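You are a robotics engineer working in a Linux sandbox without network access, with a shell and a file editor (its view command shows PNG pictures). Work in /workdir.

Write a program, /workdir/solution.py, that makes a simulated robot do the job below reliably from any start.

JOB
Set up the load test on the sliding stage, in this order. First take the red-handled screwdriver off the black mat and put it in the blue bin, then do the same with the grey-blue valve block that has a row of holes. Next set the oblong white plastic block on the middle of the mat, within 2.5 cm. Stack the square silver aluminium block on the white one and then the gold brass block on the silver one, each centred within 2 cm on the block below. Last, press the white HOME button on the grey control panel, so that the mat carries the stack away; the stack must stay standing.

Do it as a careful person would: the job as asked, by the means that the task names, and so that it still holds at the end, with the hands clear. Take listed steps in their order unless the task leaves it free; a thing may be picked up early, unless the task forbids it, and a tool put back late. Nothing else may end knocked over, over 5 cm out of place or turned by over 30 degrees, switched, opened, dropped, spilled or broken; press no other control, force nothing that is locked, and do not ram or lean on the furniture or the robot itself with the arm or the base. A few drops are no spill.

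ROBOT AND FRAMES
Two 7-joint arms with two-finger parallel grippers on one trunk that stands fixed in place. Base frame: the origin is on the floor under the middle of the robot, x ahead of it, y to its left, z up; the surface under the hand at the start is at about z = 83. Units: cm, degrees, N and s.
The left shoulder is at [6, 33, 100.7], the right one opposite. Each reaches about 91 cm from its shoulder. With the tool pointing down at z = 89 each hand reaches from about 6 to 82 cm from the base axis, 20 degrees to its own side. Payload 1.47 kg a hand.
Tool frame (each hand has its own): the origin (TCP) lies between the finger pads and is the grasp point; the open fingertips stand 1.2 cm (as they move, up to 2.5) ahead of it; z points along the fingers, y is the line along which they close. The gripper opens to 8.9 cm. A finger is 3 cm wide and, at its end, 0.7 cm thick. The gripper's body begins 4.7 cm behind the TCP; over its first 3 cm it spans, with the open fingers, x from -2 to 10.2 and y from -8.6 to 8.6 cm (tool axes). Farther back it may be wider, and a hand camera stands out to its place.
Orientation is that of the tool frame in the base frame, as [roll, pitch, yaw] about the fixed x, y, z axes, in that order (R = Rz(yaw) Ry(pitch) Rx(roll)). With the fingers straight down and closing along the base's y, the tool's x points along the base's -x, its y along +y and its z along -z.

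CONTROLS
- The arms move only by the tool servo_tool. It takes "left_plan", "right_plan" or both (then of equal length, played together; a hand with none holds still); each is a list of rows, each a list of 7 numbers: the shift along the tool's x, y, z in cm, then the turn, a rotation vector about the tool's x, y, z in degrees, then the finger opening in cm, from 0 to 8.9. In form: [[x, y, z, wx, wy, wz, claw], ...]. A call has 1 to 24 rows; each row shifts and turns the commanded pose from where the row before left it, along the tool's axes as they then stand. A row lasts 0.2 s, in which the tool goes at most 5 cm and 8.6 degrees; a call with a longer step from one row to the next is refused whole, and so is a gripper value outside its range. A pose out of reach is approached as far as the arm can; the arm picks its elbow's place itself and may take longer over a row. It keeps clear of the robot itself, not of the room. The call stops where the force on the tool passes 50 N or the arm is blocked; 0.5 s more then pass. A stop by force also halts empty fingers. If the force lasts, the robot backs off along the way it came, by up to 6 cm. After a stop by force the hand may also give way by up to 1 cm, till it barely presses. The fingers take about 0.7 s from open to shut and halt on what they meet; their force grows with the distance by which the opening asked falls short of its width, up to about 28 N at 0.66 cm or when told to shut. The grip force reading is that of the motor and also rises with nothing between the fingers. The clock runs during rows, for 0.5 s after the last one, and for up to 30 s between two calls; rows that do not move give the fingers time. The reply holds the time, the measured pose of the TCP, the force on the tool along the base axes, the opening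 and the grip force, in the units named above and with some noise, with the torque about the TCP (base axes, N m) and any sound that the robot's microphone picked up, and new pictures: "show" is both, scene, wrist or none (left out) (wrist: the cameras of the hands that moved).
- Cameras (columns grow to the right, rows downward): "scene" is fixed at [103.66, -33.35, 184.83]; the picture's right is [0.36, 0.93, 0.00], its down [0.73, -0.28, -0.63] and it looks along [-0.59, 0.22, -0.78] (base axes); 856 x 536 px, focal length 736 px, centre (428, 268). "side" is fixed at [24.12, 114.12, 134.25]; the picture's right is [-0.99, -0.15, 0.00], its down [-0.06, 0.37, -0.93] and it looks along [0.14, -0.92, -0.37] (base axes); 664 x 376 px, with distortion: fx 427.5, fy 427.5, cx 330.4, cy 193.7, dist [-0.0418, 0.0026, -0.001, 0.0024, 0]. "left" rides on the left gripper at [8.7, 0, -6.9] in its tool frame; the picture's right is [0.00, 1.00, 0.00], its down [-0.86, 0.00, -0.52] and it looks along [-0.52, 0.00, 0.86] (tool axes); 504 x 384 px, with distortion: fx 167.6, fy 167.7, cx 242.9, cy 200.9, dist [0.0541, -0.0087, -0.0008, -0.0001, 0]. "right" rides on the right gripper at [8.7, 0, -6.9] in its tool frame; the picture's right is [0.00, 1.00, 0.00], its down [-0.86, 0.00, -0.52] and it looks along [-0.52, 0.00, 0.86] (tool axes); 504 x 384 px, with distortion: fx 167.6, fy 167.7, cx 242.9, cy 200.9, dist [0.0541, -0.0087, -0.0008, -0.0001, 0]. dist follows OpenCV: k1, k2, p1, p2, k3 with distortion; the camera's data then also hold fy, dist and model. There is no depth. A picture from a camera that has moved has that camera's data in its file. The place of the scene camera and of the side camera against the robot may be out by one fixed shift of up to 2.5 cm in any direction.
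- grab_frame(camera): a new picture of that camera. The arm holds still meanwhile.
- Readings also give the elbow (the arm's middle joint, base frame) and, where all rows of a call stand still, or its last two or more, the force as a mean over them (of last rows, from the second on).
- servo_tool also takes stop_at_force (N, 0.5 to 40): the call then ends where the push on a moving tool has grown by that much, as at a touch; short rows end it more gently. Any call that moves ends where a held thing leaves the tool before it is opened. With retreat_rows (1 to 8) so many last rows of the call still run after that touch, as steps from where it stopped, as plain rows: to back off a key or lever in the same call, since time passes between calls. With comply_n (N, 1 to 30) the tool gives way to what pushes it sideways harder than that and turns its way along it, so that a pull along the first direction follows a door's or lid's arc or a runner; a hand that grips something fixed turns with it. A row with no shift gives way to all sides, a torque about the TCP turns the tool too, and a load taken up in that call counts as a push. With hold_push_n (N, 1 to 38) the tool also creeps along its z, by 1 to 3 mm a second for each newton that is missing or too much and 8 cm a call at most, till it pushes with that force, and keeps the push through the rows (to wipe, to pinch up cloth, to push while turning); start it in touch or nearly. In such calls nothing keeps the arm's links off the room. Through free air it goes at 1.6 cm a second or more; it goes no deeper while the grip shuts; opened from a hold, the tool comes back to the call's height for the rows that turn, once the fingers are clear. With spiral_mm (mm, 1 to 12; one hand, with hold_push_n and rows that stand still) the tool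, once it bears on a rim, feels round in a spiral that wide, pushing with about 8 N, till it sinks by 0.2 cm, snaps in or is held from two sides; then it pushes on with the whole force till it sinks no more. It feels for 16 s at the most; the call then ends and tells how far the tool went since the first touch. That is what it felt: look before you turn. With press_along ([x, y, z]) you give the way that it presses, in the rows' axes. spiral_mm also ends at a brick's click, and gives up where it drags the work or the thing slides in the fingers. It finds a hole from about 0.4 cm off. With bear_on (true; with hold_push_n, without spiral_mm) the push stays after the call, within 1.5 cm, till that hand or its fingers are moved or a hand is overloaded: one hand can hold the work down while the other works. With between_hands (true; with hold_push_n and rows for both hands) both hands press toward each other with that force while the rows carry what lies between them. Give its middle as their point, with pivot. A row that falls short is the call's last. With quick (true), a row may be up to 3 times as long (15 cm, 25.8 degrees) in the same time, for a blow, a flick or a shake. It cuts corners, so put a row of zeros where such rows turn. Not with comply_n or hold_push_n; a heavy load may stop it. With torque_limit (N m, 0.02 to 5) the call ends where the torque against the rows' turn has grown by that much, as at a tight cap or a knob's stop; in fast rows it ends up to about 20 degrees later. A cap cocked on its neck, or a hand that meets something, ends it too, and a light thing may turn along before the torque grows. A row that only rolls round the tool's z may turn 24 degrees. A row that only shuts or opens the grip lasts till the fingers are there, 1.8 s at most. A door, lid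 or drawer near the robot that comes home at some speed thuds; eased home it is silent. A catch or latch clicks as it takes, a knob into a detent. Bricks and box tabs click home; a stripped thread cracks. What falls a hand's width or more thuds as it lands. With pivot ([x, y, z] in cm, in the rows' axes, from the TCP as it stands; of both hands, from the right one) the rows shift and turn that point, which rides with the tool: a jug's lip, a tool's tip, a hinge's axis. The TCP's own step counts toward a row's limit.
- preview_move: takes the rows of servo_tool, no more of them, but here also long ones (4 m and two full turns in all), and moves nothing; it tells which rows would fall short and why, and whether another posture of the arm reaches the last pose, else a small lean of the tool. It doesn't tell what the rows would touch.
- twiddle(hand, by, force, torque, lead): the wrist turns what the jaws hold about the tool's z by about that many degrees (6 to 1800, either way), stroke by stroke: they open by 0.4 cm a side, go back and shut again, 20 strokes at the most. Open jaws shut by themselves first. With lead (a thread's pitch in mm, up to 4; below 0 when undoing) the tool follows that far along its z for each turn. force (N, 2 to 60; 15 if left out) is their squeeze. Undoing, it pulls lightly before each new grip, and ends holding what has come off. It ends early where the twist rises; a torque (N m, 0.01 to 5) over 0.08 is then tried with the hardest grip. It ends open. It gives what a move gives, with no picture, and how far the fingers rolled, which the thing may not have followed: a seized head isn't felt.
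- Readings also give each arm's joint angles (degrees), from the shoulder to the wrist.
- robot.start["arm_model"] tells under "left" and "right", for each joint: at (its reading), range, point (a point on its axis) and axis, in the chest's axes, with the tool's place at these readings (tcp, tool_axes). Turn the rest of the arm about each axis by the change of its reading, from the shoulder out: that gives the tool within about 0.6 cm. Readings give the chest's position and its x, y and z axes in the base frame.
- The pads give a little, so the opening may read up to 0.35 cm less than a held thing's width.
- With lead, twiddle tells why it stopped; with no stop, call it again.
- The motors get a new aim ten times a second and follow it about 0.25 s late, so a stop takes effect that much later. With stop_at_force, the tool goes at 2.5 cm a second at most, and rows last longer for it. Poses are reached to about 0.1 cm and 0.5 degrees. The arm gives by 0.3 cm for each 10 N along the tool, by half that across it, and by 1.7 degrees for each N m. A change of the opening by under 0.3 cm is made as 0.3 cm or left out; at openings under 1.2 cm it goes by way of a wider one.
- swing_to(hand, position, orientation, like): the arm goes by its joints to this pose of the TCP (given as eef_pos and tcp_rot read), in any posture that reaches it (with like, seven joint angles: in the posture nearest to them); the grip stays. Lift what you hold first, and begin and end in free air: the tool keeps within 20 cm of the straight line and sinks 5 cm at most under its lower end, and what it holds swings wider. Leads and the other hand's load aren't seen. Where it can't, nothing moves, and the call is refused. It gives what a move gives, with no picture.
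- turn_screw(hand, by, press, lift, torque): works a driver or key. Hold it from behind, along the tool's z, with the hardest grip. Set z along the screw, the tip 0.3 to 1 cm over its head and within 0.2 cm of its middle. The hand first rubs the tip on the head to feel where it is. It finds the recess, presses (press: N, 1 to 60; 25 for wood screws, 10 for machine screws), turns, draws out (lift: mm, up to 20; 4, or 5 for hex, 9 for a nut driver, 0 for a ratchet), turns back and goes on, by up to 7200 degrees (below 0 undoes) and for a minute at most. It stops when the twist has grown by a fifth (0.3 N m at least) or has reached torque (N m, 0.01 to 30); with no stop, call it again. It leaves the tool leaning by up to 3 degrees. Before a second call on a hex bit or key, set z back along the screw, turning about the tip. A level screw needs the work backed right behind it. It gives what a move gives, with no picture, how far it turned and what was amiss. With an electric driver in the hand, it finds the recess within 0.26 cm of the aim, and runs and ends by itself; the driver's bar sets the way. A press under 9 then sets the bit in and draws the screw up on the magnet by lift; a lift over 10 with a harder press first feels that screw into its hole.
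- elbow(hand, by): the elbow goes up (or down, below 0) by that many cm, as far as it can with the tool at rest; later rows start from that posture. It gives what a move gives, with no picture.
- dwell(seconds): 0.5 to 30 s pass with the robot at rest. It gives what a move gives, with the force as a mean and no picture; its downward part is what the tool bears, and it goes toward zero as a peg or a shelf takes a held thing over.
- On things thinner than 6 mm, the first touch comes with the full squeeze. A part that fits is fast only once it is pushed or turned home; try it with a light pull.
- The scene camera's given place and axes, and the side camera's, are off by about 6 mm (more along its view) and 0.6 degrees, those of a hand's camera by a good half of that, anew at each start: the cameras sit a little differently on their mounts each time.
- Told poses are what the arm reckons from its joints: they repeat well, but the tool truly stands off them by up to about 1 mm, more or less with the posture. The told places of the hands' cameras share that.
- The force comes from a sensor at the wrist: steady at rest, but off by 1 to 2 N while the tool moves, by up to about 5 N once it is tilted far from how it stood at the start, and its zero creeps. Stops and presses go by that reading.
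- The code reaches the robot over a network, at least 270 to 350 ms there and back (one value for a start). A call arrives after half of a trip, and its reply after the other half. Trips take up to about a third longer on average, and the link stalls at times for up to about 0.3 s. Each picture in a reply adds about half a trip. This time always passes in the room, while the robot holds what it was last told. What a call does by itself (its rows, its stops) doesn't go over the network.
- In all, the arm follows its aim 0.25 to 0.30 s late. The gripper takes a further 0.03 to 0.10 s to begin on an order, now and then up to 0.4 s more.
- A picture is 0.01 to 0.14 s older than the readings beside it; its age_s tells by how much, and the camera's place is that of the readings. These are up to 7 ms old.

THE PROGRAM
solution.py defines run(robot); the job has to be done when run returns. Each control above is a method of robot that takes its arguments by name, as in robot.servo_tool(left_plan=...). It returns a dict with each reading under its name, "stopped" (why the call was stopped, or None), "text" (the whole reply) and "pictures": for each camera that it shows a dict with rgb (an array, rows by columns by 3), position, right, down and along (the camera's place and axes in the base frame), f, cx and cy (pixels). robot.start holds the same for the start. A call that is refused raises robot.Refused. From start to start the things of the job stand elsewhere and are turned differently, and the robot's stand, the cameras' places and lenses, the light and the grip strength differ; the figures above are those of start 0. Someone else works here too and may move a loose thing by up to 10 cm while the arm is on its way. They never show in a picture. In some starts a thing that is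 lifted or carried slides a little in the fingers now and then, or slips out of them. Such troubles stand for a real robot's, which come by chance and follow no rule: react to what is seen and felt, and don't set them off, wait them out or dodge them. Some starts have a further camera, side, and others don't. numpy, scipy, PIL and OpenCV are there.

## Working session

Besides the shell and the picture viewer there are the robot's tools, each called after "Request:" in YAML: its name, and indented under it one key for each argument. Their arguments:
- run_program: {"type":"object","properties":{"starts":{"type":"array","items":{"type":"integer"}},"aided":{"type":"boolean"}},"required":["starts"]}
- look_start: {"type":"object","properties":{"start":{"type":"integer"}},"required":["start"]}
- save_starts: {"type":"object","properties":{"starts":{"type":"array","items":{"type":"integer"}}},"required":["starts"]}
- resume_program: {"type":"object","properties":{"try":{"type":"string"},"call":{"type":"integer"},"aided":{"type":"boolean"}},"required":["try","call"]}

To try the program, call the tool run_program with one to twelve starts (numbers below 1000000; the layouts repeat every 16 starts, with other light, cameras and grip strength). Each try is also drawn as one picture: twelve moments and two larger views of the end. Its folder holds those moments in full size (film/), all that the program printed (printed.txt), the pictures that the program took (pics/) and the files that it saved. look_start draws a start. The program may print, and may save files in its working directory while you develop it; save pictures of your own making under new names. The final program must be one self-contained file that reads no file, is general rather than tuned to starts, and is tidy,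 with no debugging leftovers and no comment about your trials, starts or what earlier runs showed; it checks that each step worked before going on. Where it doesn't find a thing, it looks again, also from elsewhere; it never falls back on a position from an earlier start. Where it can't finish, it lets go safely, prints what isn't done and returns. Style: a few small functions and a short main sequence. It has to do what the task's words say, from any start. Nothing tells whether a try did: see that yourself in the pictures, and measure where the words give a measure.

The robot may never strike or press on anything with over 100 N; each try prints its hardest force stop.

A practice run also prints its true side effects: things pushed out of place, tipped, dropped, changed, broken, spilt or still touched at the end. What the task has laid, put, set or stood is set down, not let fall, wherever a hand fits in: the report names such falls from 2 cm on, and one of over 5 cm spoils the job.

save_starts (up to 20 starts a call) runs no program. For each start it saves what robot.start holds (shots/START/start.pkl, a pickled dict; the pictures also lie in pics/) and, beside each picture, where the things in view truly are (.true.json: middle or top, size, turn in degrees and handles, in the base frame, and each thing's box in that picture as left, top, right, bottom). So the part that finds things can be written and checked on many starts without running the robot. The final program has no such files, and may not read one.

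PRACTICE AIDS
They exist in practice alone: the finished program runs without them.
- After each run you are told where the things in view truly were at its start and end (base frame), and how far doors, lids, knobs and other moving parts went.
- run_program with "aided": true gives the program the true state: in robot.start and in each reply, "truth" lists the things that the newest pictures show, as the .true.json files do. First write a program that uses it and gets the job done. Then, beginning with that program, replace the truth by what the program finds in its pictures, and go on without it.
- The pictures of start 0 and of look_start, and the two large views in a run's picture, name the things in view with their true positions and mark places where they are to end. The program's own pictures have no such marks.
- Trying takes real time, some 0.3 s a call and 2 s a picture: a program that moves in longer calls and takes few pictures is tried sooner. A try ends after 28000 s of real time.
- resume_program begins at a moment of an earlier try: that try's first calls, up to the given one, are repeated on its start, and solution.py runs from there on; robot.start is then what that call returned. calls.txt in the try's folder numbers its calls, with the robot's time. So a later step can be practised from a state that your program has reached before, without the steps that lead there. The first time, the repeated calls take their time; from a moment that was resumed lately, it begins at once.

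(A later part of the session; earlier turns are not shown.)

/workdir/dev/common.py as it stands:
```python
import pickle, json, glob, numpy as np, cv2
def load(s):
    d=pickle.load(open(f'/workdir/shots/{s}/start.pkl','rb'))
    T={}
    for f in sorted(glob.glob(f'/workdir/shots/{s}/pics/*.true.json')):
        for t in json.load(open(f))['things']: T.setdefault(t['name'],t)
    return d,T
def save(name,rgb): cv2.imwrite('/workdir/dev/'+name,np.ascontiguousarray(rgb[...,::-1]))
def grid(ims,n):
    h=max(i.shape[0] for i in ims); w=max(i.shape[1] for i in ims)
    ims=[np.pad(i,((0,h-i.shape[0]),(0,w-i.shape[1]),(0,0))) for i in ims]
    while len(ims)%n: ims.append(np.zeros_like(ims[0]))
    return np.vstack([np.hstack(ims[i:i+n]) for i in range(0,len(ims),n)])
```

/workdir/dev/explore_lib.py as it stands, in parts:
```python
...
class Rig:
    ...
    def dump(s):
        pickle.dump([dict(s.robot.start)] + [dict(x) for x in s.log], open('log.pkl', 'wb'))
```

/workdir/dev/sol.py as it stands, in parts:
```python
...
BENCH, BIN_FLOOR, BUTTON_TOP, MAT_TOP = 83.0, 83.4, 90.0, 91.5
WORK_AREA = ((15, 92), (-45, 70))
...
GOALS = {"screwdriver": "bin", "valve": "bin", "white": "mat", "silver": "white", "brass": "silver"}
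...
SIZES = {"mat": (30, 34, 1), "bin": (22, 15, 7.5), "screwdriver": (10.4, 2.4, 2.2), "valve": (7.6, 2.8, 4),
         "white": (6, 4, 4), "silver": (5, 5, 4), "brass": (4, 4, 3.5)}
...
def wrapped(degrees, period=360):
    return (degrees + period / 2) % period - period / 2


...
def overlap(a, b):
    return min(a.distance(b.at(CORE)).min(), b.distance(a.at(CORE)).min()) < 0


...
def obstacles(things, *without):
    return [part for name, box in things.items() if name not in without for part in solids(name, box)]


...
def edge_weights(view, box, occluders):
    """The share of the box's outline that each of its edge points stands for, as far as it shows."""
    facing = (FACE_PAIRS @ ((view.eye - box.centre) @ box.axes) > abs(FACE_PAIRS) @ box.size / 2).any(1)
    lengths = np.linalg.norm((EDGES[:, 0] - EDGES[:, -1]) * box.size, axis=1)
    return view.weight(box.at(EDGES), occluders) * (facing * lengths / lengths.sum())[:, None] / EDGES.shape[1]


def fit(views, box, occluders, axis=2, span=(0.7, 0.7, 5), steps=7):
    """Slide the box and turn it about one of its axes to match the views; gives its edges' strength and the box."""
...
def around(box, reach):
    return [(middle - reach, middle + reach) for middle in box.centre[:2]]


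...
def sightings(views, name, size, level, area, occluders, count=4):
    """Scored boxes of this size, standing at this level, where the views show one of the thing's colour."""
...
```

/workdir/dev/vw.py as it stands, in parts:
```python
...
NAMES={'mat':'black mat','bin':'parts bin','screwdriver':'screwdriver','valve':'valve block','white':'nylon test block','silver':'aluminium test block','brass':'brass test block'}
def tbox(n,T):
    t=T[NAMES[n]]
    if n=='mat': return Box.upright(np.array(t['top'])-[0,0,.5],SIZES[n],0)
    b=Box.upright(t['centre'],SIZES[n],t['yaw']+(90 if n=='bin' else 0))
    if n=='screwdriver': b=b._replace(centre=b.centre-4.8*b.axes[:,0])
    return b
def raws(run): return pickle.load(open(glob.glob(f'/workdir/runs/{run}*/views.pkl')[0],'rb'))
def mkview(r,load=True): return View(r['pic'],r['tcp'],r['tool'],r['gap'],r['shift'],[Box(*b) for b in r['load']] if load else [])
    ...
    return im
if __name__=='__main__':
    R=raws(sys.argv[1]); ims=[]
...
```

Request:
run_program:
  starts: [3,2,5,12]
  aided: true

```text
start 3: the program ran to its end; ended at 1749 s after 486 calls; force stops 0; side effects: none; picture: runs/009_start3/film.png
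truly, at the start (base frame, cm): screwdriver middle [66.5, 16.2, 92.6], turned -90.0 degrees; parts bin middle [33.7, 50.4, 86.7], turned 63.0 degrees; valve block middle [56.5, 18.2, 93.5], turned -90.0 degrees; nylon test block middle [42.7, -12.0, 85.0], turned 46.0 degrees; black mat top [64.5, 26.2, 91.5], turned -90.0 degrees; aluminium test block middle [55.6, 27.5, 85.0], turned -86.0 degrees; brass test block middle [34.0, -7.7, 84.7], turned 35.0 degrees; home button middle [27.0, -37.0, 89.6], slid to -0.0 (shut 0.0, open 0.4); teach button middle [32.0, -28.0, 89.6], slid to -0.0 (shut 0.0, open 0.4); jog left button middle [27.0, -28.0, 89.6], slid to -0.0 (shut 0.0, open 0.4); recall button middle [32.0, -32.5, 89.6], slid to -0.0 (shut 0.0, open 0.4); jog right button middle [27.0, -32.5, 89.6], slid to -0.0 (shut 0.0, open 0.4)
truly, at the end (base frame, cm): screwdriver middle [32.7, 50.5, 84.5], turned -178.0 degrees; parts bin middle [33.7, 50.4, 86.7], turned 63.0 degrees; valve block middle [38.5, 46.8, 85.4], turned 180.0 degrees; nylon test block middle [64.7, 26.0, 93.5], turned 92.0 degrees; black mat top [64.5, 26.2, 91.5], turned -90.0 degrees; brass test block middle [36.2, 7.7, 84.7], turned 6.0 degrees; home button middle [27.0, -37.0, 89.6], slid to -0.0 (shut 0.0, open 0.4); emergency stop middle [28.0, -48.0, 91.1], slid to 0.0 (shut 0.0, open 0.8); speed selector middle [32.2, -42.2, 90.1], turned to 0.0 degrees (shut 0.0, open 60.0); stage power switch middle [37.2, -48.0, 90.1], turned to 60.0 degrees (shut 0.0, open 60.0); cycle button middle [27.0, -41.5, 89.6], slid to -0.0 (shut 0.0, open 0.4); reset button middle [32.0, -37.0, 89.6], slid to -0.0 (shut 0.0, open 0.4); recall button middle [32.0, -32.5, 89.6], slid to -0.0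 (shut 0.0, open 0.4); jog right button middle [27.0, -32.5, 89.6], slid to -0.0 (shut 0.0, open 0.4); stage control panel plug middle [36.8, -69.0, 93.0], turned -90.0 degrees; teach button middle [32.0, -28.0, 89.6], slid to -0.0 (shut 0.0, open 0.4)
truly, parts that move: home button slides from 0 (shut) to 4 (open) mm: -0 at the start, -0 to -0 on the way, -0 at the end; teach button slides from 0 (shut) to 4 (open) mm: -0 at the start, -0 to -0 on the way, -0 at the end; jog left button slides from 0 (shut) to 4 (open) mm: -0 at the start, -0 to -0 on the way, -0 at the end; recall button slides from 0 (shut) to 4 (open) mm: -0 at the start, -0 to -0 on the way, -0 at the end; jog right button slides from 0 (shut) to 4 (open) mm: -0 at the start, -0 to -0 on the way, -0 at the end; reset button slides from 0 (shut) to 4 (open) mm: -0 at the start, -0 to -0 on the way, -0 at the end; speed selector turns from 0 (shut) to 60 (open) degrees: 0 at the start, 0 to 0 on the way, 0 at the end; cycle button slides from 0 (shut) to 4 (open) mm: -0 at the start, -0 to -0 on the way, -0 at the end
Looking again: stopped in row 19 (left hand): the force on the tool changed by as much as was asked; the commanded pose now lies on the row's line, as far along as the tool got
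Looking again: a pose was out of reach
Looking again: the fingers did not close on the silver
Looking again: the fingers did not close on the silver
Looking again: the fingers did not close on the silver
Looking again: stopped in row 13 (left hand): the force on the tool changed by as much as was asked; the commanded pose now lies on the row's line, as far along as the tool got
Looking again: the fingers did not close on the silver
Looking again: the fingers did not close on the silver
Looking again: stopped in row 22 (left hand): the force on the tool changed by as much as was asked; the commanded pose now lies on the row's line, as far along as the tool got
Looking again: stopped in row 14 (left hand): the force on the tool changed by as much as was asked; the commanded pose now lies on the row's line, as far along as the tool got
Looking again: the fingers did not close on the silver
Looking again: the brass did not come to rest where it should
Looking again: the fingers did not close on the silver
Looking again: the silver is not where it was
Looking again: the silver is not where it was
Looking again: the silver is not where it was
Looking again: the silver is not where it was
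Looking again: stopped in row 21 (right hand): the force on the tool changed by as much as was asked; the commanded pose now lies on the row's line, as far along as the tool got
Looking again: a pose was out of reach
Looking again: the fingers did not close on the silver
Looking again: the fingers did not close on the silver
Looking again: the fingers did not close on the silver
Looking again: the fingers did not close on the silver
Looking again: the silver is not where it was
Looking again: a pose was out of reach
Looking again: the silver is not where it was
Looking again: a pose was out of reach
Looking again: a pose was out of reach
Looking again: the fingers did not close on the silver
Looking again: the fingers did not close on the silver
Not done (too many setbacks): the silver is not in its place, the brass is not in its place, the stack has not been sent away standing

start 2: the program ran to its end; ended at 641 s after 179 calls; force stops 0; side effects: none; picture: runs/009_start2/film.png
truly, at the start (base frame, cm): screwdriver middle [71.5, 16.2, 92.6], turned -90.0 degrees; parts bin middle [49.5, 52.3, 86.7], turned 121.0 degrees; valve block middle [61.5, 18.2, 93.5], turned -90.0 degrees; nylon test block middle [46.8, 5.0, 85.0], turned 101.0 degrees; black mat top [69.5, 26.2, 91.5], turned -90.0 degrees; aluminium test block middle [53.4, 24.5, 85.0], turned -158.0 degrees; brass test block middle [60.8, 7.8, 84.7], turned 61.0 degrees; home button middle [32.0, -37.0, 89.6], slid to -0.0 (shut 0.0, open 0.4); teach button middle [37.0, -28.0, 89.6], slid to -0.0 (shut 0.0, open 0.4); jog left button middle [32.0, -28.0, 89.6], slid to -0.0 (shut 0.0, open 0.4); recall button middle [37.0, -32.5, 89.6], slid to -0.0 (shut 0.0,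 open 0.4); jog right button middle [32.0, -32.5, 89.6], slid to -0.0 (shut 0.0, open 0.4); reset button middle [37.0, -37.0, 89.6], slid to -0.0 (shut 0.0, open 0.4); 8 mm hex key middle [60.5, -6.0, 83.8], turned -88.0 degrees; speed selector middle [37.2, -42.2, 90.1], turned to 0.0 degrees (shut 0.0, open 60.0); cycle button middle [32.0, -41.5, 89.6], slid to -0.0 (shut 0.0, open 0.4)
truly, at the end (base frame, cm): screwdriver middle [49.0, 51.3, 84.5], turned -123.0 degrees; parts bin middle [49.5, 52.3, 86.7], turned 121.0 degrees; valve block middle [44.6, 50.5, 85.4], turned 63.0 degrees; nylon test block middle [69.6, 74.8, 93.5], turned 91.0 degrees; black mat top [69.5, 74.2, 91.5], turned -90.0 degrees; aluminium test block middle [69.9, 75.0, 97.5], turned -179.0 degrees; brass test block middle [69.9, 75.2, 101.2], turned -1.0 degrees; home button middle [32.0, -37.0, 89.6], slid to -0.0 (shut 0.0, open 0.4); emergency stop middle [33.0, -48.0, 91.1], slid to 0.0 (shut 0.0, open 0.8); cycle button middle [32.0, -41.5, 89.6], slid to -0.0 (shut 0.0, open 0.4); speed selector middle [37.2, -42.2, 90.1], turned to 0.0 degrees (shut 0.0, open 60.0); stage power switch middle [42.2, -48.0, 90.1], turned to 60.0 degrees (shut 0.0, open 60.0); reset button middle [37.0, -37.0, 89.6], slid to -0.0 (shut 0.0, open 0.4); jog right button middle [32.0, -32.5, 89.6], slid to -0.0 (shut 0.0, open 0.4); recall button middle [37.0, -32.5, 89.6], slid to -0.0 (shut 0.0, open 0.4); stage control panel plug middle [41.7, -69.0, 93.0], turned -90.0 degrees
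truly, parts that move: home button slides from 0 (shut) to 4 (open) mm: -0 at the start, -0 to 3.4 on the way, -0 at the end; teach button slides from 0 (shut) to 4 (open) mm: -0 at the start, -0 to -0 on the way, -0 at the end; jog left button slides from 0 (shut) to 4 (open) mm: -0 at the start, -0 to -0 on the way, -0 at the end; recall button slides from 0 (shut) to 4 (open) mm: -0 at the start, -0 to -0 on the way, -0 at the end; jog right button slides from 0 (shut) to 4 (open) mm: -0 at the start, -0 to -0 on the way, -0 at the end; reset button slides from 0 (shut) to 4 (open) mm: -0 at the start, -0 to -0 on the way, -0 at the end; speed selector turns from 0 (shut) to 60 (open) degrees: 0 at the start, 0 to 0 on the way, 0 at the end; cycle button slides from 0 (shut) to 4 (open) mm: -0 at the start, -0 to -0 on the way, -0 at the end
Looking again: the screwdriver slipped out of the fingers
Looking again: the brass is not where it was
Looking again: the fingers did not close on the brass
Looking again: the brass is not where it was
Looking again: the brass is not where it was

start 5: the program ran to its end; ended at 1605 s after 375 calls; force stops 0; side effects: red screwdriver is still touched; picture: runs/009_start5/film.png
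truly, at the start (base frame, cm): screwdriver middle [66.5, 11.2, 92.6], turned -90.0 degrees; parts bin middle [48.6, 39.1, 86.7], turned 1.0 degrees; valve block middle [56.5, 13.2, 93.5], turned -90.0 degrees; nylon test block middle [30.4, -4.4, 85.0], turned 143.0 degrees; black mat top [64.5, 21.2, 91.5], turned -90.0 degrees; aluminium test block middle [34.0, 15.2, 85.0], turned -7.0 degrees; brass test block middle [47.5, 3.1, 84.7], turned 89.0 degrees; home button middle [27.0, -42.0, 89.6], slid to -0.0 (shut 0.0, open 0.4); teach button middle [32.0, -33.0, 89.6], slid to -0.0 (shut 0.0, open 0.4); jog left button middle [27.0, -33.0, 89.6], slid to -0.0 (shut 0.0, open 0.4); recall button middle [32.0, -37.5, 89.6], slid to -0.0 (shut 0.0, open 0.4); jog right button middle [27.0, -37.5, 89.6], slid to -0.0 (shut 0.0, open 0.4); reset button middle [32.0, -42.0, 89.6], slid to -0.0 (shut 0.0, open 0.4); 8 mm hex key middle [55.5, -11.0, 83.8], turned -88.0 degrees; hex key holder middle [58.4, -14.6, 84.2], turned -88.0 degrees; 7 mm hex key middle [56.0, -11.9, 83.8], turned -88.0 degrees
truly, at the end (base frame, cm): screwdriver middle [28.4, -15.1, 89.6], turned -177.0 degrees; parts bin middle [48.8, 38.1, 86.7], turned 1.0 degrees; valve block middle [56.5, 13.2, 93.5], turned -90.0 degrees; nylon test block middle [30.4, -4.4, 85.0], turned 143.0 degrees; black mat top [64.5, 21.2, 91.5], turned -90.0 degrees; aluminium test block middle [34.0, 15.2, 85.0], turned -7.0 degrees; brass test block middle [47.5, 3.1, 84.7], turned 89.0 degrees; home button middle [27.0, -42.0, 89.6], slid to -0.0 (shut 0.0, open 0.4); teach button middle [32.0, -33.0, 89.6], slid to -0.0 (shut 0.0, open 0.4); jog left button middle [27.0, -33.0, 89.6], slid to -0.0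 (shut 0.0, open 0.4); recall button middle [32.0, -37.5, 89.6], slid to -0.0 (shut 0.0, open 0.4); jog right button middle [27.0, -37.5, 89.6], slid to -0.0 (shut 0.0, open 0.4); emergency stop middle [28.0, -53.0, 91.1], slid to 0.0 (shut 0.0, open 0.8); speed selector middle [32.2, -47.2, 90.1], turned to 0.0 degrees (shut 0.0, open 60.0); cycle button middle [27.0, -46.5, 89.6], slid to -0.0 (shut 0.0, open 0.4); reset button middle [32.0, -42.0, 89.6], slid to -0.0 (shut 0.0, open 0.4)
truly, parts that move: home button slides from 0 (shut) to 4 (open) mm: -0 at the start, -0 to -0 on the way, -0 at the end; teach button slides from 0 (shut) to 4 (open) mm: -0 at the start, -0 to -0 on the way, -0 at the end; jog left button slides from 0 (shut) to 4 (open) mm: -0 at the start, -0 to -0 on the way, -0 at the end; recall button slides from 0 (shut) to 4 (open) mm: -0 at the start, -0 to -0 on the way, -0 at the end; jog right button slides from 0 (shut) to 4 (open) mm: -0 at the start, -0 to -0 on the way, -0 at the end; reset button slides from 0 (shut) to 4 (open) mm: -0 at the start, -0 to -0 on the way, -0 at the end; speed selector turns from 0 (shut) to 60 (open) degrees: 0 at the start, 0 to 0 on the way, 0 at the end; cycle button slides from 0 (shut) to 4 (open) mm: -0 at the start, -0 to -0 on the way, -0 at the end
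Looking again: the bin is not where it was
Looking again: the screwdriver did not come to rest where it should
Looking again: the screwdriver did not come to rest where it should
Looking again: the screwdriver did not come to rest where it should
Looking again: the screwdriver did not come to rest where it should
Looking again: the screwdriver did not come to rest where it should
Looking again: the screwdriver did not come to rest where it should
Looking again: the screwdriver did not come to rest where it should
Looking again: the screwdriver did not come to rest where it should
Looking again: the screwdriver did not come to rest where it should
Looking again: the screwdriver did not come to rest where it should
Looking again: the screwdriver did not come to rest where it should
Looking again: the screwdriver did not come to rest where it should
Looking again: the screwdriver did not come to rest where it should
Looking again: the screwdriver did not come to rest where it should
Looking again: the screwdriver did not come to rest where it should
Looking again: the screwdriver did not come to rest where it should
Looking again: the screwdriver did not come to rest where it should
Looking again: the screwdriver did not come to rest where it should
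Looking again: the screwdriver did not come to rest where it should
Looking again: the screwdriver did not come to rest where it should
Looking again: the screwdriver did not come to rest where it should
Looking again: the screwdriver did not come to rest where it should
Looking again: the screwdriver did not come to rest where it should
Looking again: the screwdriver did not come to rest where it should
Looking again: the screwdriver did not come to rest where it should
Looking again: the screwdriver did not come to rest where it should
Looking again: the screwdriver did not come to rest where it should
Looking again: the screwdriver did not come to rest where it should
Looking again: the screwdriver did not come to rest where it should
Not done (too many setbacks): the screwdriver is not in its place, the valve is not in its place, the white is not in its place, the silver is not in its place, the brass is not in its place, the stack has not been sent away standing

start 12: the program ran to its end; ended at 1585 s after 387 calls; force stops 0; side effects: red screwdriver is still touched; picture: runs/009_start12/film.png
truly, at the start (base frame, cm): screwdriver middle [71.5, 11.2, 92.6], turned -90.0 degrees; parts bin middle [51.1, 42.3, 86.7], turned -136.0 degrees; valve block middle [61.5, 13.2, 93.5], turned -90.0 degrees; nylon test block middle [52.0, -28.6, 85.0], turned 12.0 degrees; black mat top [69.5, 21.2, 91.5], turned -90.0 degrees; aluminium test block middle [46.8, -8.8, 85.0], turned -146.0 degrees; brass test block middle [43.1, 12.1, 84.7], turned 76.0 degrees; home button middle [32.0, -42.0, 89.6], slid to -0.0 (shut 0.0, open 0.4); teach button middle [37.0, -33.0, 89.6], slid to -0.0 (shut 0.0, open 0.4); jog left button middle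 [32.0, -33.0, 89.6], slid to -0.0 (shut 0.0, open 0.4); recall button middle [37.0, -37.5, 89.6], slid to -0.0 (shut 0.0, open 0.4); jog right button middle [32.0, -37.5, 89.6], slid to -0.0 (shut 0.0, open 0.4); linear stage middle [69.8, 51.4, 86.7], turned -90.0 degrees; reset button middle [37.0, -42.0, 89.6], slid to -0.0 (shut 0.0, open 0.4); speed selector middle [37.2, -47.2, 90.1], turned to 0.0 degrees (shut 0.0, open 60.0); cycle button middle [32.0, -46.5, 89.6], slid to -0.0 (shut 0.0, open 0.4)
truly, at the end (base frame, cm): screwdriver middle [30.7, 5.2, 91.5], turned 80.0 degrees; parts bin middle [51.1, 42.4, 86.7], turned -136.0 degrees; valve block middle [61.6, 13.1, 93.5], turned -90.0 degrees; nylon test block middle [52.0, -28.6, 85.0], turned 12.0 degrees; black mat top [69.5, 21.2, 91.5], turned -90.0 degrees; aluminium test block middle [46.8, -8.8, 85.0], turned -146.0 degrees; brass test block middle [43.1, 12.1, 84.7], turned 76.0 degrees; home button middle [32.0, -42.0, 89.6], slid to -0.0 (shut 0.0, open 0.4); emergency stop middle [33.0, -53.0, 91.1], slid to 0.0 (shut 0.0, open 0.8); cycle button middle [32.0, -46.5, 89.6], slid to -0.0 (shut 0.0, open 0.4); speed selector middle [37.2, -47.2, 90.1], turned to 0.0 degrees (shut 0.0, open 60.0); reset button middle [37.0, -42.0, 89.6], slid to -0.0 (shut 0.0, open 0.4); jog right button middle [32.0, -37.5, 89.6], slid to -0.0 (shut 0.0, open 0.4); stage power switch middle [42.2, -53.0, 90.1], turned to 60.0 degrees (shut 0.0, open 60.0); recall button middle [37.0, -37.5, 89.6], slid to -0.0 (shut 0.0, open 0.4); jog left button middle [32.0, -33.0, 89.6], slid to -0.0 (shut 0.0, open 0.4)
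truly, parts that move: home button slides from 0 (shut) to 4 (open) mm: -0 at the start, -0 to -0 on the way, -0 at the end; teach button slides from 0 (shut) to 4 (open) mm: -0 at the start, -0 to -0 on the way, -0 at the end; jog left button slides from 0 (shut) to 4 (open) mm: -0 at the start, -0 to -0 on the way, -0 at the end; recall button slides from 0 (shut) to 4 (open) mm: -0 at the start, -0 to -0 on the way, -0 at the end; jog right button slides from 0 (shut) to 4 (open) mm: -0 at the start, -0 to -0 on the way, -0 at the end; reset button slides from 0 (shut) to 4 (open) mm: -0 at the start, -0 to -0 on the way, -0 at the end; speed selector turns from 0 (shut) to 60 (open) degrees: 0 at the start, 0 to 0 on the way, 0 at the end; cycle button slides from 0 (shut) to 4 (open) mm: -0 at the start, -0 to -0 on the way, -0 at the end
Looking again: the screwdriver did not come to rest where it should
Looking again: the screwdriver did not come to rest where it should
Looking again: the screwdriver did not come to rest where it should
Looking again: the screwdriver did not come to rest where it should
Looking again: the screwdriver did not come to rest where it should
Looking again: the screwdriver did not come to rest where it should
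Looking again: the screwdriver did not come to rest where it should
Looking again: the screwdriver did not come to rest where it should
Looking again: the screwdriver did not come to rest where it should
Looking again: the screwdriver did not come to rest where it should
Looking again: the screwdriver did not come to rest where it should
Looking again: the screwdriver did not come to rest where it should
Looking again: the screwdriver did not come to rest where it should
Looking again: the screwdriver did not come to rest where it should
Looking again: the screwdriver did not come to rest where it should
Looking again: the screwdriver did not come to rest where it should
Looking again: the screwdriver did not come to rest where it should
Looking again: the screwdriver did not come to rest where it should
Looking again: the screwdriver did not come to rest where it should
Looking again: the screwdriver did not come to rest where it should
Looking again: the screwdriver did not come to rest where it should
Looking again: the screwdriver did not come to rest where it should
Looking again: the screwdriver did not come to rest where it should
Looking again: the screwdriver did not come to rest where it should
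Looking again: the screwdriver did not come to rest where it should
Looking again: the screwdriver did not come to rest where it should
Looking again: the screwdriver did not come to rest where it should
Looking again: the screwdriver did not come to rest where it should
Looking again: the screwdriver did not come to rest where it should
Looking again: the screwdriver did not come to rest where it should
Not done (too many setbacks): the screwdriver is not in its place, the valve is not in its place, the white is not in its place, the silver is not in its place, the brass is not in its place, the stack has not been sent away standing
```

```bash
cd /workdir/runs; for s in 5 12; do echo == $s; grep -v "  see \(white\|silver\|brass\|valve\|mat\)\|  view" 009_start$s/log.txt | sed -n 5,36p | cut -c1-200; done
```

```text
== 5
[72]   see bin n=11 1.42 [ 0.14 -0.23  0.05] -1 | 0.80 [3.85 3.32 0.05] 90
[72]   see screwdriver n=11 0.79 [-0.31 -0.09  0.  ] 0 | 0.08 [-19.56  11.7   -8.5 ] 87
[72] survey  (46s)
[106]   see screwdriver n=1 1.02 [0.19 0.12 0.  ] 1 | 0.54 [0.23 3.17 0.  ] -1
[106] plan_grip left screwdriver 0.27 [ 0.01 -1.08  1.76] [91.16  0.12] back [-0.12  5.97  7.49] open 5.5 (1s)
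[106] plan_grip left screwdriver 0.28 [ 0.   -0.89  1.77] [94.74 -0.23] back [-0.69  8.35  7.88] open 6.1 (1s)
[113]   see screwdriver n=1 1.17 [ 0.01 -0.22  0.  ] -0 | 0.50 [-15.57  13.7    0.  ] -1
[124] take screwdriver gap 2.52 F 28.2 (1s)
[124] plan_set_down screwdriver 1.27 rest [ 49.77  43.99  87.44 244.9   -0.1 ] low [ 0.07  0.16  2.4   0.   17.83] (4s)
[134]   see bin n=1 1.06 [-0.16  8.72  0.05] -1 | 0.95 [-0.04 -0.21  0.05] -0
[134] check_grip [0. 0. 0.] held [-0.85 -0.    1.74] err [0.08 0.03 1.58] 180 (0s)
[134] plan_set_down screwdriver 1.08 rest [ 50.02  52.61  87.44 244.36  -0.1 ] low [ -0.47  -0.98   7.29   0.   -27.02] (4s)
[142]   see bin n=1 0.38 [2.05 8.8  0.05] 2 | 0.38 [-0.55  8.55  0.05] 3
[162]   see bin n=3 1.27 [-0.08  0.15  0.05] 0 | 0.79 [3.61 3.63 0.05] 89
[162] survey  (9s)
[162] plan_set_down screwdriver 1.24 rest [ 50.    44.29  87.42 245.05  -0.1 ] low [ -0.28  -0.6    5.73   0.   -20.41] (4s)
[175] check_grip [0. 0. 0.] held [-0.85 -0.    1.74] err [ 0.13  0.17 -1.75] 180 (0s)
[183]   stop: 12 (left hand): the force on the tool changed by as much as  [ 49.92  43.8   91.15 244.8  -11.9 ] F [-0.3 -0.6  0.9] gap 2.48
[204]   see bin n=3 1.94 [-0.06  0.08  0.05] 0 | 1.14 [-0.1   2.79  0.05] 0
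[204] survey  (10s)
[204] plan_set_down screwdriver 1.58 rest [ 47.27  44.51  87.41 291.66  -0.1 ] low [ 0.06 -0.16  1.24  0.    0.46] (4s)
[216]   see bin n=1 1.08 [-0.15 -0.72  0.05] 0 | 0.89 [-0.15  2.64  0.05] 0
[216] check_grip [0. 0. 0.] held [-0.85 -0.    1.74] err [ 0.08 -0.14 -0.01] 180 (0s)
[216] plan_set_down screwdriver 2.03 rest [ 49.61  43.44  87.44 246.07  -0.1 ] low [ -0.23  -0.51   4.01   0.   -13.53] (4s)
[224] check_grip [0. 0. 0.] held [-0.85 -0.    1.74] err [ 0.07 -0.02 -1.13] -180 (0s)
[231]   stop: 4 (left hand): the force on the tool changed by as much as w [ 49.4   42.99  90.96 246.02 -11.9 ] F [ 0.  -0.3 -0.1] gap 2.48
[255]   see bin n=3 1.49 [-0.21  0.09  0.05] -0 | 0.96 [-0.17  6.93  0.05] -0
[255] survey  (15s)
[255] plan_set_down screwdriver 2.63 rest [ 46.7   44.87  87.29 277.42  -0.1 ] low [-0.02  0.15  2.19  0.   14.22] (4s)
[269]   see bin n=1 1.13 [-0.07  6.77  0.05] -1 | 0.98 [-0.12 -0.23  0.05] 0
[269] check_grip [0. 0. 0.] held [-0.85 -0.    1.74] err [0.03 0.04 1.24] -180 (0s)
[269] plan_set_down screwdriver 1.56 rest [ 50.11  51.12  87.43 244.34  -0.1 ] low [ -0.54  -1.12   5.96   0.   -21.36] (5s)
== 12
[77]   see bin n=11 1.28 [0.1  0.03 0.05] -0 | 0.48 [-4.91  0.1   0.05] 89
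[77]   see screwdriver n=11 0.99 [0.24 0.24 0.  ] -0 | 0.45 [-25.88  21.47  -8.5 ] 43
[77] survey  (46s)
[112]   see screwdriver n=1 0.84 [-0.13 -0.13  0.  ] -2 | 0.55 [-0.09  2.62  0.  ] -2
[112] plan_grip left screwdriver 0.44 [-0.09 -0.39  1.94] [95.22 -7.67] back [-0.58  6.37  4.33] open 6.5 (1s)
[112] plan_grip left screwdriver 0.45 [-0.08 -0.28  1.93] [93.63 -7.36] back [-0.56  8.84  4.12] open 6.2 (1s)
[118]   see screwdriver n=1 1.07 [0.01 0.06 0.  ] -0 | 0.71 [ 0.02 -3.8   0.  ] 0
[127] take screwdriver gap 2.48 F 24.9 (1s)
[127] plan_set_down screwdriver 1.35 rest [ 48.94  46.24  87.17 287.94  -7.5 ] low [ 0.06 -0.18  2.64  0.   18.98] (4s)
[140]   see bin n=1 1.10 [ 0.18 -0.    0.05] -0 | 1.00 [-5.84  6.4   0.05] -1
[140] check_grip [0. 0. 0.] held [-0.54  0.    1.8 ] err [-0.04  0.25  1.7 ] -180 (0s)
[147]   stop: 9 (left hand): the force on the tool changed by as much as w [ 49.01  46.08  88.64 288.3    1.8 ] F [0.6 0.  1.1] gap 2.16
[170]   see bin n=3 1.46 [0.12 0.13 0.05] -0 | 0.95 [ 1.9  -1.69  0.05] 0
[170] survey  (9s)
[170] plan_set_down screwdriver 1.59 rest [ 47.98  45.64  86.57 336.93  -7.5 ] low [  0.55  -0.23   4.27   0.   -15.16] (4s)
[183] check_grip [0. 0. 0.] held [-0.54  0.    1.8 ] err [-1.6   0.73 -3.62] -180 (0s)
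[189]   stop: 6 (left hand): the force on the tool changed by as much as w [ 48.45  45.46  90.02 336.7  -18.9 ] F [ 0.2 -0.4 -1. ] gap 2.16
[213]   see bin n=3 1.46 [0.07 0.21 0.05] -0 | 0.92 [-1.85  2.16  0.05] 0
[213] survey  (10s)
[213] plan_set_down screwdriver 1.96 rest [ 53.6   39.43  87.54 107.95  -7.5 ] low [-1.11  3.41  3.39  0.   32.92] (3s)
[224] check_grip [0. 0. 0.] held [-0.54  0.    1.8 ] err [-0.03 -0.01 -0.1 ] -180 (0s)
[229]   stop: 18 (left hand): the force on the tool changed by as much as  [ 52.41  42.85  91.11 107.5   24.9 ] F [-1.7 -0.2  1.2] gap 2.16
[256]   see bin n=3 1.80 [0.16 0.11 0.05] -0 | 1.06 [-2.76  3.2   0.05] -1
[256] survey  (11s)
[256] plan_set_down screwdriver 2.43 rest [ 48.9   46.6   87.4  286.88  -7.5 ] low [-0.09  0.31  2.47  0.   16.4 ] (4s)
[275]   see bin n=1 1.06 [ 0.18 -0.01  0.05] -0 | 0.98 [-1.75  2.05  0.05] -0
[275] check_grip [0. 0. 0.] held [-0.54  0.    1.8 ] err [-0.18  0.71 -2.19] -180 (0s)
[282]   stop: 6 (left hand): the force on the tool changed by as much as w [ 48.87  46.66  89.2  286.91   2.8 ] F [ 0.1 -0.4  0.1] gap 2.16
[304]   see bin n=3 1.58 [0.05 0.16 0.05] -0 | 0.92 [-3.96  4.33  0.05] -0
[304] survey  (10s)
[304] plan_set_down screwdriver 3.11 rest [ 49.78  46.66  87.56 283.78  -7.5 ] low [ 0.   -0.01  1.26  0.   -0.57] (4s)
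[317]   see bin n=1 1.47 [-0.01  0.23  0.05] 0 | 0.89 [-1.84  2.11  0.05] 0
```

```bash
cd /workdir/runs; grep -n "silver\|stop" 009_start3/log.txt | cut -c1-190 | sed -n 1,60p
```

```text
22:[73]   see silver n=11 0.92 [ 0.21 -0.04  0.  ] -0 | 0.70 [-12.88 -40.18   0.  ] 42
36:[144]   stop: 19 (left hand): the force on the tool changed by as much as  [ 36.04  50.36  86.34 180.    -0.1 ] F [0.  0.4 0.2] gap 2.48
57:[204]   stop: 14 (left hand): the force on the tool changed by as much as  [ 38.44  46.81  87.22 180.     1.  ] F [ 0.3  0.  -1.9] gap 2.81
70:[249]   stop: 10 (left hand): the force on the tool changed by as much as  [ 64.84  25.97  94.33 180.    -0.5 ] F [ 0.6 -0.2  0.4] gap 6.12
74:[262]   see silver n=1 1.00 [ 0.07 -0.02  0.  ] -0 | 0.33 [-4.22 -6.37  0.  ] 21
75:[262] plan_grip left silver 1.96 [-1.1   0.02  0.56] [178.81 -65.  ] back [-9.4  0.2  0. ] open 6.5 (3s)
76:[262] plan_grip right silver 1.01 [-2.    0.    0.79] [179.95 -65.  ] back [-10.06   0.01   0.  ] open 7.5 (3s)
77:[262] plan_grip left silver 1.88 [-1.04  0.05  0.57] [177.49 -65.  ] back [-9.48  0.42  0.  ] open 6.9 (3s)
79:[285]   stop: 19 (left hand): the force on the tool changed by as much as  [ 54.2   27.54  85.58 177.45 -65.3 ] F [-0.8 -0.1 -1.3] gap 6.91
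88:[313]   see silver n=3 0.53 [ 0.28 -0.14  0.  ] -3 | 0.34 [-1.85  7.6   0.  ] -5
90:[313]   see silver n=3 1.10 [ 9.2 -1.6  9. ] -3 [5. 4. 5.] | 0.72 [-16.19  18.77   0.5 ] -4 [5. 4. 5.]
93:[326]   see silver n=1 0.69 [ 5.86 -0.15 13.  ] -4 [5. 4. 5.] | 0.61 [-1.92 -7.35 13.  ] -3 [5. 4. 5.]
94:[326] plan_grip left silver 0.06 [ 0.   -0.24  1.34] [-88.85   2.61] back [-0.02  0.84  6.49] open 6.8 (2s)
95:[326] plan_grip left silver 0.06 [-0.   -0.13  1.31] [-90.    -1.94] back [0.   2.21 7.43] open 6.7 (2s)
97:[333]   see silver n=1 0.62 [14.41 11.58 13.  ] -4 [5. 4. 5.] | 0.48 [ 5.03 -0.65 13.  ] -1 [5. 4. 5.]
98:[333] plan_grip left silver 0.08 [-0.36  0.    1.36] [179.91  -8.55] back [-1.48  0.    6.26] open 6.6 (2s)
100:[340]   see silver n=1 0.82 [20.09 11.73 13.  ] -4 [5. 4. 5.] | 0.74 [14.8  16.29 13.  ] -5 [5. 4. 5.]
101:[340] plan_grip left silver 0.08 [-0.18  0.    1.09] [179.14 -18.94] back [-2.53  0.04  6.45] open 6.7 (2s)
103:[345]   see silver n=1 0.86 [21.86 11.37 13.  ] -5 [5. 4. 5.] | 0.65 [16.05 21.94 13.  ] -4 [5. 4. 5.]
110:[376]   see silver n=3 0.52 [13.12 15.69 13.  ] -4 [5. 4. 5.] | 0.45 [13.09 18.68 13.  ] -5 [5. 4. 5.]
112:[376]   see silver n=3 0.88 [9.29 0.17 9.  ] -2 [5. 4. 5.] | 0.79 [-18.43  20.38   0.  ] -3
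115:[387]   see silver n=1 0.88 [10.22 -0.08 12.5 ] -2 | 0.51 [ 1.83 -7.4  12.5 ] -3
116:[387] plan_grip left silver 0.08 [-0.13 -0.01  0.96] [182.76  -2.29] back [-3.86 -0.19  5.49] open 8.0 (2s)
117:[387] plan_grip left silver 0.08 [ 0.01 -0.26  0.93] [271.61  -1.14] back [-0.06  2.04  5.95] open 7.6 (2s)
119:[395]   see silver n=1 0.65 [16.01 11.01 12.5 ] -4 | 0.64 [ 3.17 11.05 12.5 ] -4
120:[395] plan_grip left silver 0.07 [-0.21  0.    0.21] [179.87 -11.55] back [-0.25  0.    5.99] open 7.9 (2s)
122:[402]   see silver n=1 0.93 [21.13 11.09 12.5 ] -5 | 0.65 [15.36 21.85 12.5 ] -3
123:[402] plan_grip left silver 0.08 [-0.25  0.01  0.61] [178.56 -19.68] back [-2.06  0.05  5.97] open 7.4 (2s)
125:[407]   see silver n=1 1.04 [21.78 11.25 12.5 ] -5 | 0.80 [21.8   2.03 12.5 ] -5
134:[438]   see silver n=3 0.53 [13.43 19.2  12.5 ] -5 | 0.52 [13.4  16.05 12.5 ] -5
136:[438]   see silver n=3 0.70 [-18.26  20.45   0.  ] -3 | 0.61 [-14.81  20.75   0.5 ] -3 [5. 4. 5.]
139:[451]   see silver n=1 0.82 [  2.59 -35.98   0.  ] 4 | 0.65 [ -2.73 -36.98   0.  ] -4
140:[451] plan_grip left silver 0.09 [-0.01  0.05  0.98] [97.84 -2.39] back [-0.25  1.85  5.7 ] open 7.9 (3s)
141:[451] plan_grip left silver 0.09 [-0.05  0.33  0.92] [98.3  -1.84] back [-0.27  1.83  5.91] open 7.9 (2s)
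143:[461]   see silver n=1 0.76 [  2.75 -37.28   0.  ] -2 | 0.48 [ -2.73 -38.7    0.  ] -2
144:[461] plan_grip left silver 0.10 [-0.01  0.27  0.92] [92.61 -2.65] back [-0.23  4.97  9.56] open 8.1 (2s)
146:[467]   see silver n=1 1.10 [  2.67 -38.28   0.  ] -2 | 0.60 [ -2.95 -38.57   0.  ] -0
147:[467] plan_grip left silver 0.10 [-0.22 -0.    0.99] [180.15  -7.95] back [0.22 0.   6.  ] open 8.2 (2s)
149:[474]   see silver n=1 0.78 [  3.24 -37.35   0.  ] -2 | 0.51 [  8.38 -35.99   0.  ] 8
158:[501]   see silver n=3 0.85 [  2.49 -37.68   0.  ] -4 | 0.47 [  8.98 -39.23   0.  ] -3
162:[512]   see silver n=1 0.75 [  2.91 -37.09   0.  ] -3 | 0.72 [  8.94 -36.49   0.  ] -4
163:[512] plan_grip left silver 0.09 [-0.28 -0.    0.95] [180.02  -4.06] back [-1.51 -0.    5.95] open 8.0 (2s)
164:[512] plan_grip left silver 0.11 [-0.    0.19  1.01] [90.83 -5.51] back [-0.03  2.12  5.85] open 7.7 (3s)
166:[523]   see silver n=1 0.73 [  2.18 -37.29   0.  ] -3 | 0.51 [ -2.86 -38.78   0.  ] -5
167:[527]   stop: 13 (left hand): the force on the tool changed by as much as  [57.95 -9.37 86.88 90.74 -5.3 ] F [ 1.4 -0.6  1.4] gap 7.32
176:[548]   see silver n=3 0.67 [  2.01 -37.7    0.  ] -2 | 0.44 [ -3.57 -37.98   0.  ] -5
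180:[559]   see silver n=1 0.73 [  2.44 -36.97   0.  ] -1 | 0.69 [  8.44 -36.38   0.  ] -3
181:[559] plan_grip left silver 0.09 [-0.17 -0.01  0.95] [183.12  -2.82] back [-2.79 -0.15  5.31] open 8.0 (2s)
182:[559] plan_grip left silver 0.11 [-0.13 -0.01  0.94] [182.41  -4.15] back [-4.61 -0.19  8.6 ] open 7.9 (2s)
184:[567]   see silver n=1 0.92 [  2.29 -37.57   0.  ] 3 | 0.52 [  7.22 -36.23   0.  ] 10
193:[598]   see silver n=3 0.85 [  1.87 -37.63   0.  ] -3 | 0.52 [  8.48 -35.39   0.  ] -10
197:[608]   see silver n=1 0.76 [  2.45 -37.13   0.  ] -1 | 0.49 [ -3.07 -36.75   0.  ] -1
198:[608] plan_grip left silver 0.11 [-0.01 -0.    0.98] [182.2   -6.33] back [-1.61 -0.06  9.28] open 8.0 (2s)
199:[608] plan_grip left silver 0.10 [-0.03 -0.    0.92] [183.07  -3.81] back [-3.94 -0.21  7.74] open 7.9 (3s)
201:[616]   see silver n=1 0.76 [  2.37 -37.72   0.  ] -2 | 0.57 [  8.67 -37.03   0.  ] -3
207:[645]   see silver n=3 1.02 [  2.36 -37.85   0.  ] 1 | 0.61 [ -2.95 -38.15   0.  ] -3
211:[652]   see silver n=1 0.71 [  2.11 -37.64   0.  ] -2 | 0.52 [  7.42 -36.3    0.  ] 10
212:[652] plan_grip left silver 0.10 [-0.18 -0.01  0.94] [182.1   -3.64] back [-2.6 -0.1  9.1] open 8.0 (3s)
213:[652] plan_grip left silver 0.10 [-0.22 -0.01  0.99] [183.5  -4.3] back [-1.68 -0.1   7.74] open 7.8 (3s)
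215:[661]   see silver n=1 0.78 [  3.19 -37.7    0.  ] -3 | 0.58 [  8.84 -36.6    0.  ] -2
```

```bash
cd /workdir/dev && cat > b1.py <<'E'
# collect true and false candidates from recorded views
from vw import *
import sol
from multiprocessing import Pool
def things_of(T):
    return {n:tbox(n,T) for n in NAMES if NAMES[n] in T and (T[NAMES[n]].get('tilt') or 0)<8}
def job(a):
    run,idx=a; R=raws(run); V=[mkview(R[i]) for i in idx]
    T={}
    for r in R[::-1]: T.update({k:v for k,v in r['truth'].items()})
    T.update(R[idx[-1]]['truth'])
    th=things_of(T); out=[]
    held=[n for n in th if n in GOALS and R[idx[-1]]['load'] and np.linalg.norm(th[n].centre-V[-1].tcp)<5]
    for n in held: del th[n]
    for n in th:
        if n=='mat': continue
        occ=obstacles(th,n); b=th[n]
        vis=np.sum([edge_weights(v,b,occ) for v in V])
        c=[]
        if vis>0.25: c.append(fit(V,b._replace(centre=b.centre+np.r_[np.random.uniform(-.3,.3,2),0]),occ)[1])
        if len(V)==1:
            if vis<0.25: continue
            places=[(b.foot,around(b,11+b.size[0]/2))]
        else: places=[(BENCH,WORK_AREA),(MAT_TOP,around(th['mat'],20))]
        for lev,area in places: c+=[x[1] for x in sightings(V,n,SIZES[n],lev,area,occ)]
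        for k,x in enumerate(c):
            d=np.linalg.norm(x.centre-b.centre); dy=abs(wrapped(x.yaw-b.yaw,90 if n in('silver','brass') else 180))
            lab=1 if d<0.8 and dy<8 else 0 if d>2 or dy>20 else -1
            if lab==0 and n in GOALS and any(overlap(x,th[o]) for o in GOALS if o in th and o!=n): lab=-2
            out.append(dict(run=run,idx=idx,name=n,box=tuple(x),label=lab,occ=[tuple(o) for o in occ],local=k==0 and vis>0.25,d=d,mat=tuple(th['mat'])))
    return out
if __name__=='__main__':
    jobs=[]; rs=np.random.default_rng(0)
    for run in sys.argv[2:]:
        R=raws(run); ok=[i for i in range(8,len(R))]
        for i in rs.permutation(ok)[:22]: jobs.append((run,[int(i)]))
        jobs.append((run,list(range(11))))
        tri=[i for i in range(8,len(R)-2) if R[i+2]['t']-R[i]['t']<25 and len({len(R[j]['load']) for j in (i,i+1,i+2)})==1 and all(np.allclose(R[i]['truth'][k]['centre'],R[i+2]['truth'][k]['centre'],atol=.2) for k in R[i]['truth'] if 'centre' in R[i]['truth'][k])]
        for i in rs.permutation(tri)[:5]: jobs.append((run,[int(i),int(i)+1,int(i)+2]))
    print(len(jobs))
    with Pool(2) as p: out=sum(p.map(job,jobs,1),[])
    pickle.dump(out,open(sys.argv[1],'wb')); print(len(out))
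E
export OMP_NUM_THREADS=1; time python3 b1.py c1.pkl 006_start1 007_start6 008_start0 009_start3 009_start2 009_start5 009_start12; grep -n "brass\|stop" ../runs/009_start2/log.txt | cut -c1-190 | sed -n 5,44p
```

```text
187
3174
55:[201]   stop: 22 (left hand): the force on the tool changed by as much as  [51.23 54.63 86.39 56.9  -0.  ] F [0.4 0.1 0.4] gap 2.48
69:[248]   stop: 15 (left hand): the force on the tool changed by as much as  [ 44.53  50.44  87.24 242.49  -3.4 ] F [ 0.3 -0.1 -1.9] gap 2.8
82:[289]   stop: 9 (left hand): the force on the tool changed by as much as w [ 69.82  26.7   94.21 179.99  -7.6 ] F [ 0.6 -0.2  0. ] gap 6.03
95:[331]   stop: 11 (left hand): the force on the tool changed by as much as  [ 69.35  26.89  98.83 180.5  -30.9 ] F [ 0.3 -0.2 -1.3] gap 5.0
99:[342]   see brass n=1 0.48 [ 3.03 33.98  8.8 ] 29 [4.  3.5 4. ] | 0.38 [-14.48  20.93   8.8 ] 31 [4.  3.5 4. ]
109:[361]   see brass n=3 0.63 [ 1.05 36.9   8.8 ] 29 [4.  3.5 4. ] | 0.45 [10.49 16.88 12.55] 2
112:[375]   see brass n=1 0.60 [10.94 38.96  8.8 ] 28 [4.  3.5 4. ] | 0.45 [ 6.97 39.    8.8 ] 27 [4.  3.5 4. ]
113:[375] plan_grip left brass 0.13 [-0.02 -0.24  0.62] [265.53 -17.38] back [-0.2  -2.5   5.45] open 7.2 (3s)
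114:[375] plan_grip left brass 0.13 [-0.08  0.    1.07] [177.98 -11.63] back [-3.33  0.12  9.51] open 6.5 (3s)
116:[386]   see brass n=1 0.71 [15.52 37.73  8.8 ] 28 [4.  3.5 4. ] | 0.63 [11.43 37.89  8.8 ] 27 [4.  3.5 4. ]
117:[386] plan_grip left brass 0.15 [-0.2   0.01  1.22] [178.2  -16.27] back [-3.83  0.12  9.86] open 6.4 (3s)
119:[392]   see brass n=1 0.57 [16.28 37.73  8.8 ] 28 [4.  3.5 4. ] | 0.56 [ 7.01 37.51  8.8 ] 28 [4.  3.5 4. ]
129:[424]   see brass n=3 0.39 [ 5.39 36.53  8.8 ] 28 [4.  3.5 4. ] | 0.24 [19.59 36.41  8.8 ] 30 [4.  3.5 4. ]
130:[424]   see brass n=3 0.47 [15.55  4.86  8.55] 29 | 0.46 [12.13 15.64 16.55] 29
140:[455]   see brass n=6 0.55 [-0.6  -0.29  0.3 ] 9 [4.  3.5 4. ] | 0.40 [ 4.39 18.82 12.55] 29
141:[455]   see brass n=6 0.61 [14.91 37.68  0.3 ] 27 [4.  3.5 4. ] | 0.55 [-0.6  -0.29  0.3 ] 9 [4.  3.5 4. ]
144:[487]   see brass n=1 0.43 [15.67 46.51  0.3 ] 29 [4.  3.5 4. ] | 0.40 [14.6  42.73  0.3 ] 25 [4.  3.5 4. ]
154:[505]   see brass n=3 0.61 [18.23 36.76  0.3 ] 29 [4.  3.5 4. ] | 0.58 [24.79 36.68  0.3 ] 29 [4.  3.5 4. ]
157:[520]   see brass n=1 0.40 [16.54 43.71  0.3 ] 28 [4.  3.5 4. ] | 0.25 [21.27 43.81  0.3 ] 27 [4.  3.5 4. ]
167:[540]   see brass n=3 0.71 [-0.18  0.19  0.05] -1 | 0.63 [-7.73 32.02  8.8 ] 29 [4.  3.5 4. ]
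170:[552]   see brass n=1 0.90 [-0.05  0.15  0.05] 0 | 0.47 [-2.15 -3.35  0.05] 2
171:[552] plan_grip left brass 0.55 [-0.15 -0.35  1.36] [247.58 -42.85] back [-2.02 -4.89  3.06] open 7.0 (3s)
172:[552] plan_grip left brass 0.53 [-0.16 -0.34  1.28] [245.07 -50.97] back [-2.72 -5.86  2.75] open 7.2 (3s)
174:[561]   see brass n=1 1.11 [-0.12  0.21  0.05] -1 | 0.48 [ 3.26 -2.01  0.05] -4
175:[569] take brass gap 4.0 F 21.8 (3s)
176:[569] plan_set_down brass 1.31 rest [ 69.4   27.1  102.55 179.49 -50.9 ] low [0.   0.   1.21 0.   0.  ] (0s)
179:[582]   stop: 10 (left hand): the force on the tool changed by as much as  [ 69.74  27.11 102.98 179.57 -50.7 ] F [ 0.2 -0.1 -2.3] gap 4.0
181:[590]   see brass n=1 1.54 [ 0.23 -0.08  0.05] 1 | 0.51 [ 4.5  10.7   0.05] -1
184:[606]   stop: 12 (right hand): the force on the tool changed by as much as [ 32.01 -36.72  92.05 -89.6    0.1 ] F [-0.3 -0.5  2.9] gap 0.0
189:[635]   see brass n=1 1.53 [0.09 0.07 0.05] -1 | 0.47 [-10.23   1.35   0.05] -2
real	6m9.790s
user	12m2.519s
sys	0m4.846s
```

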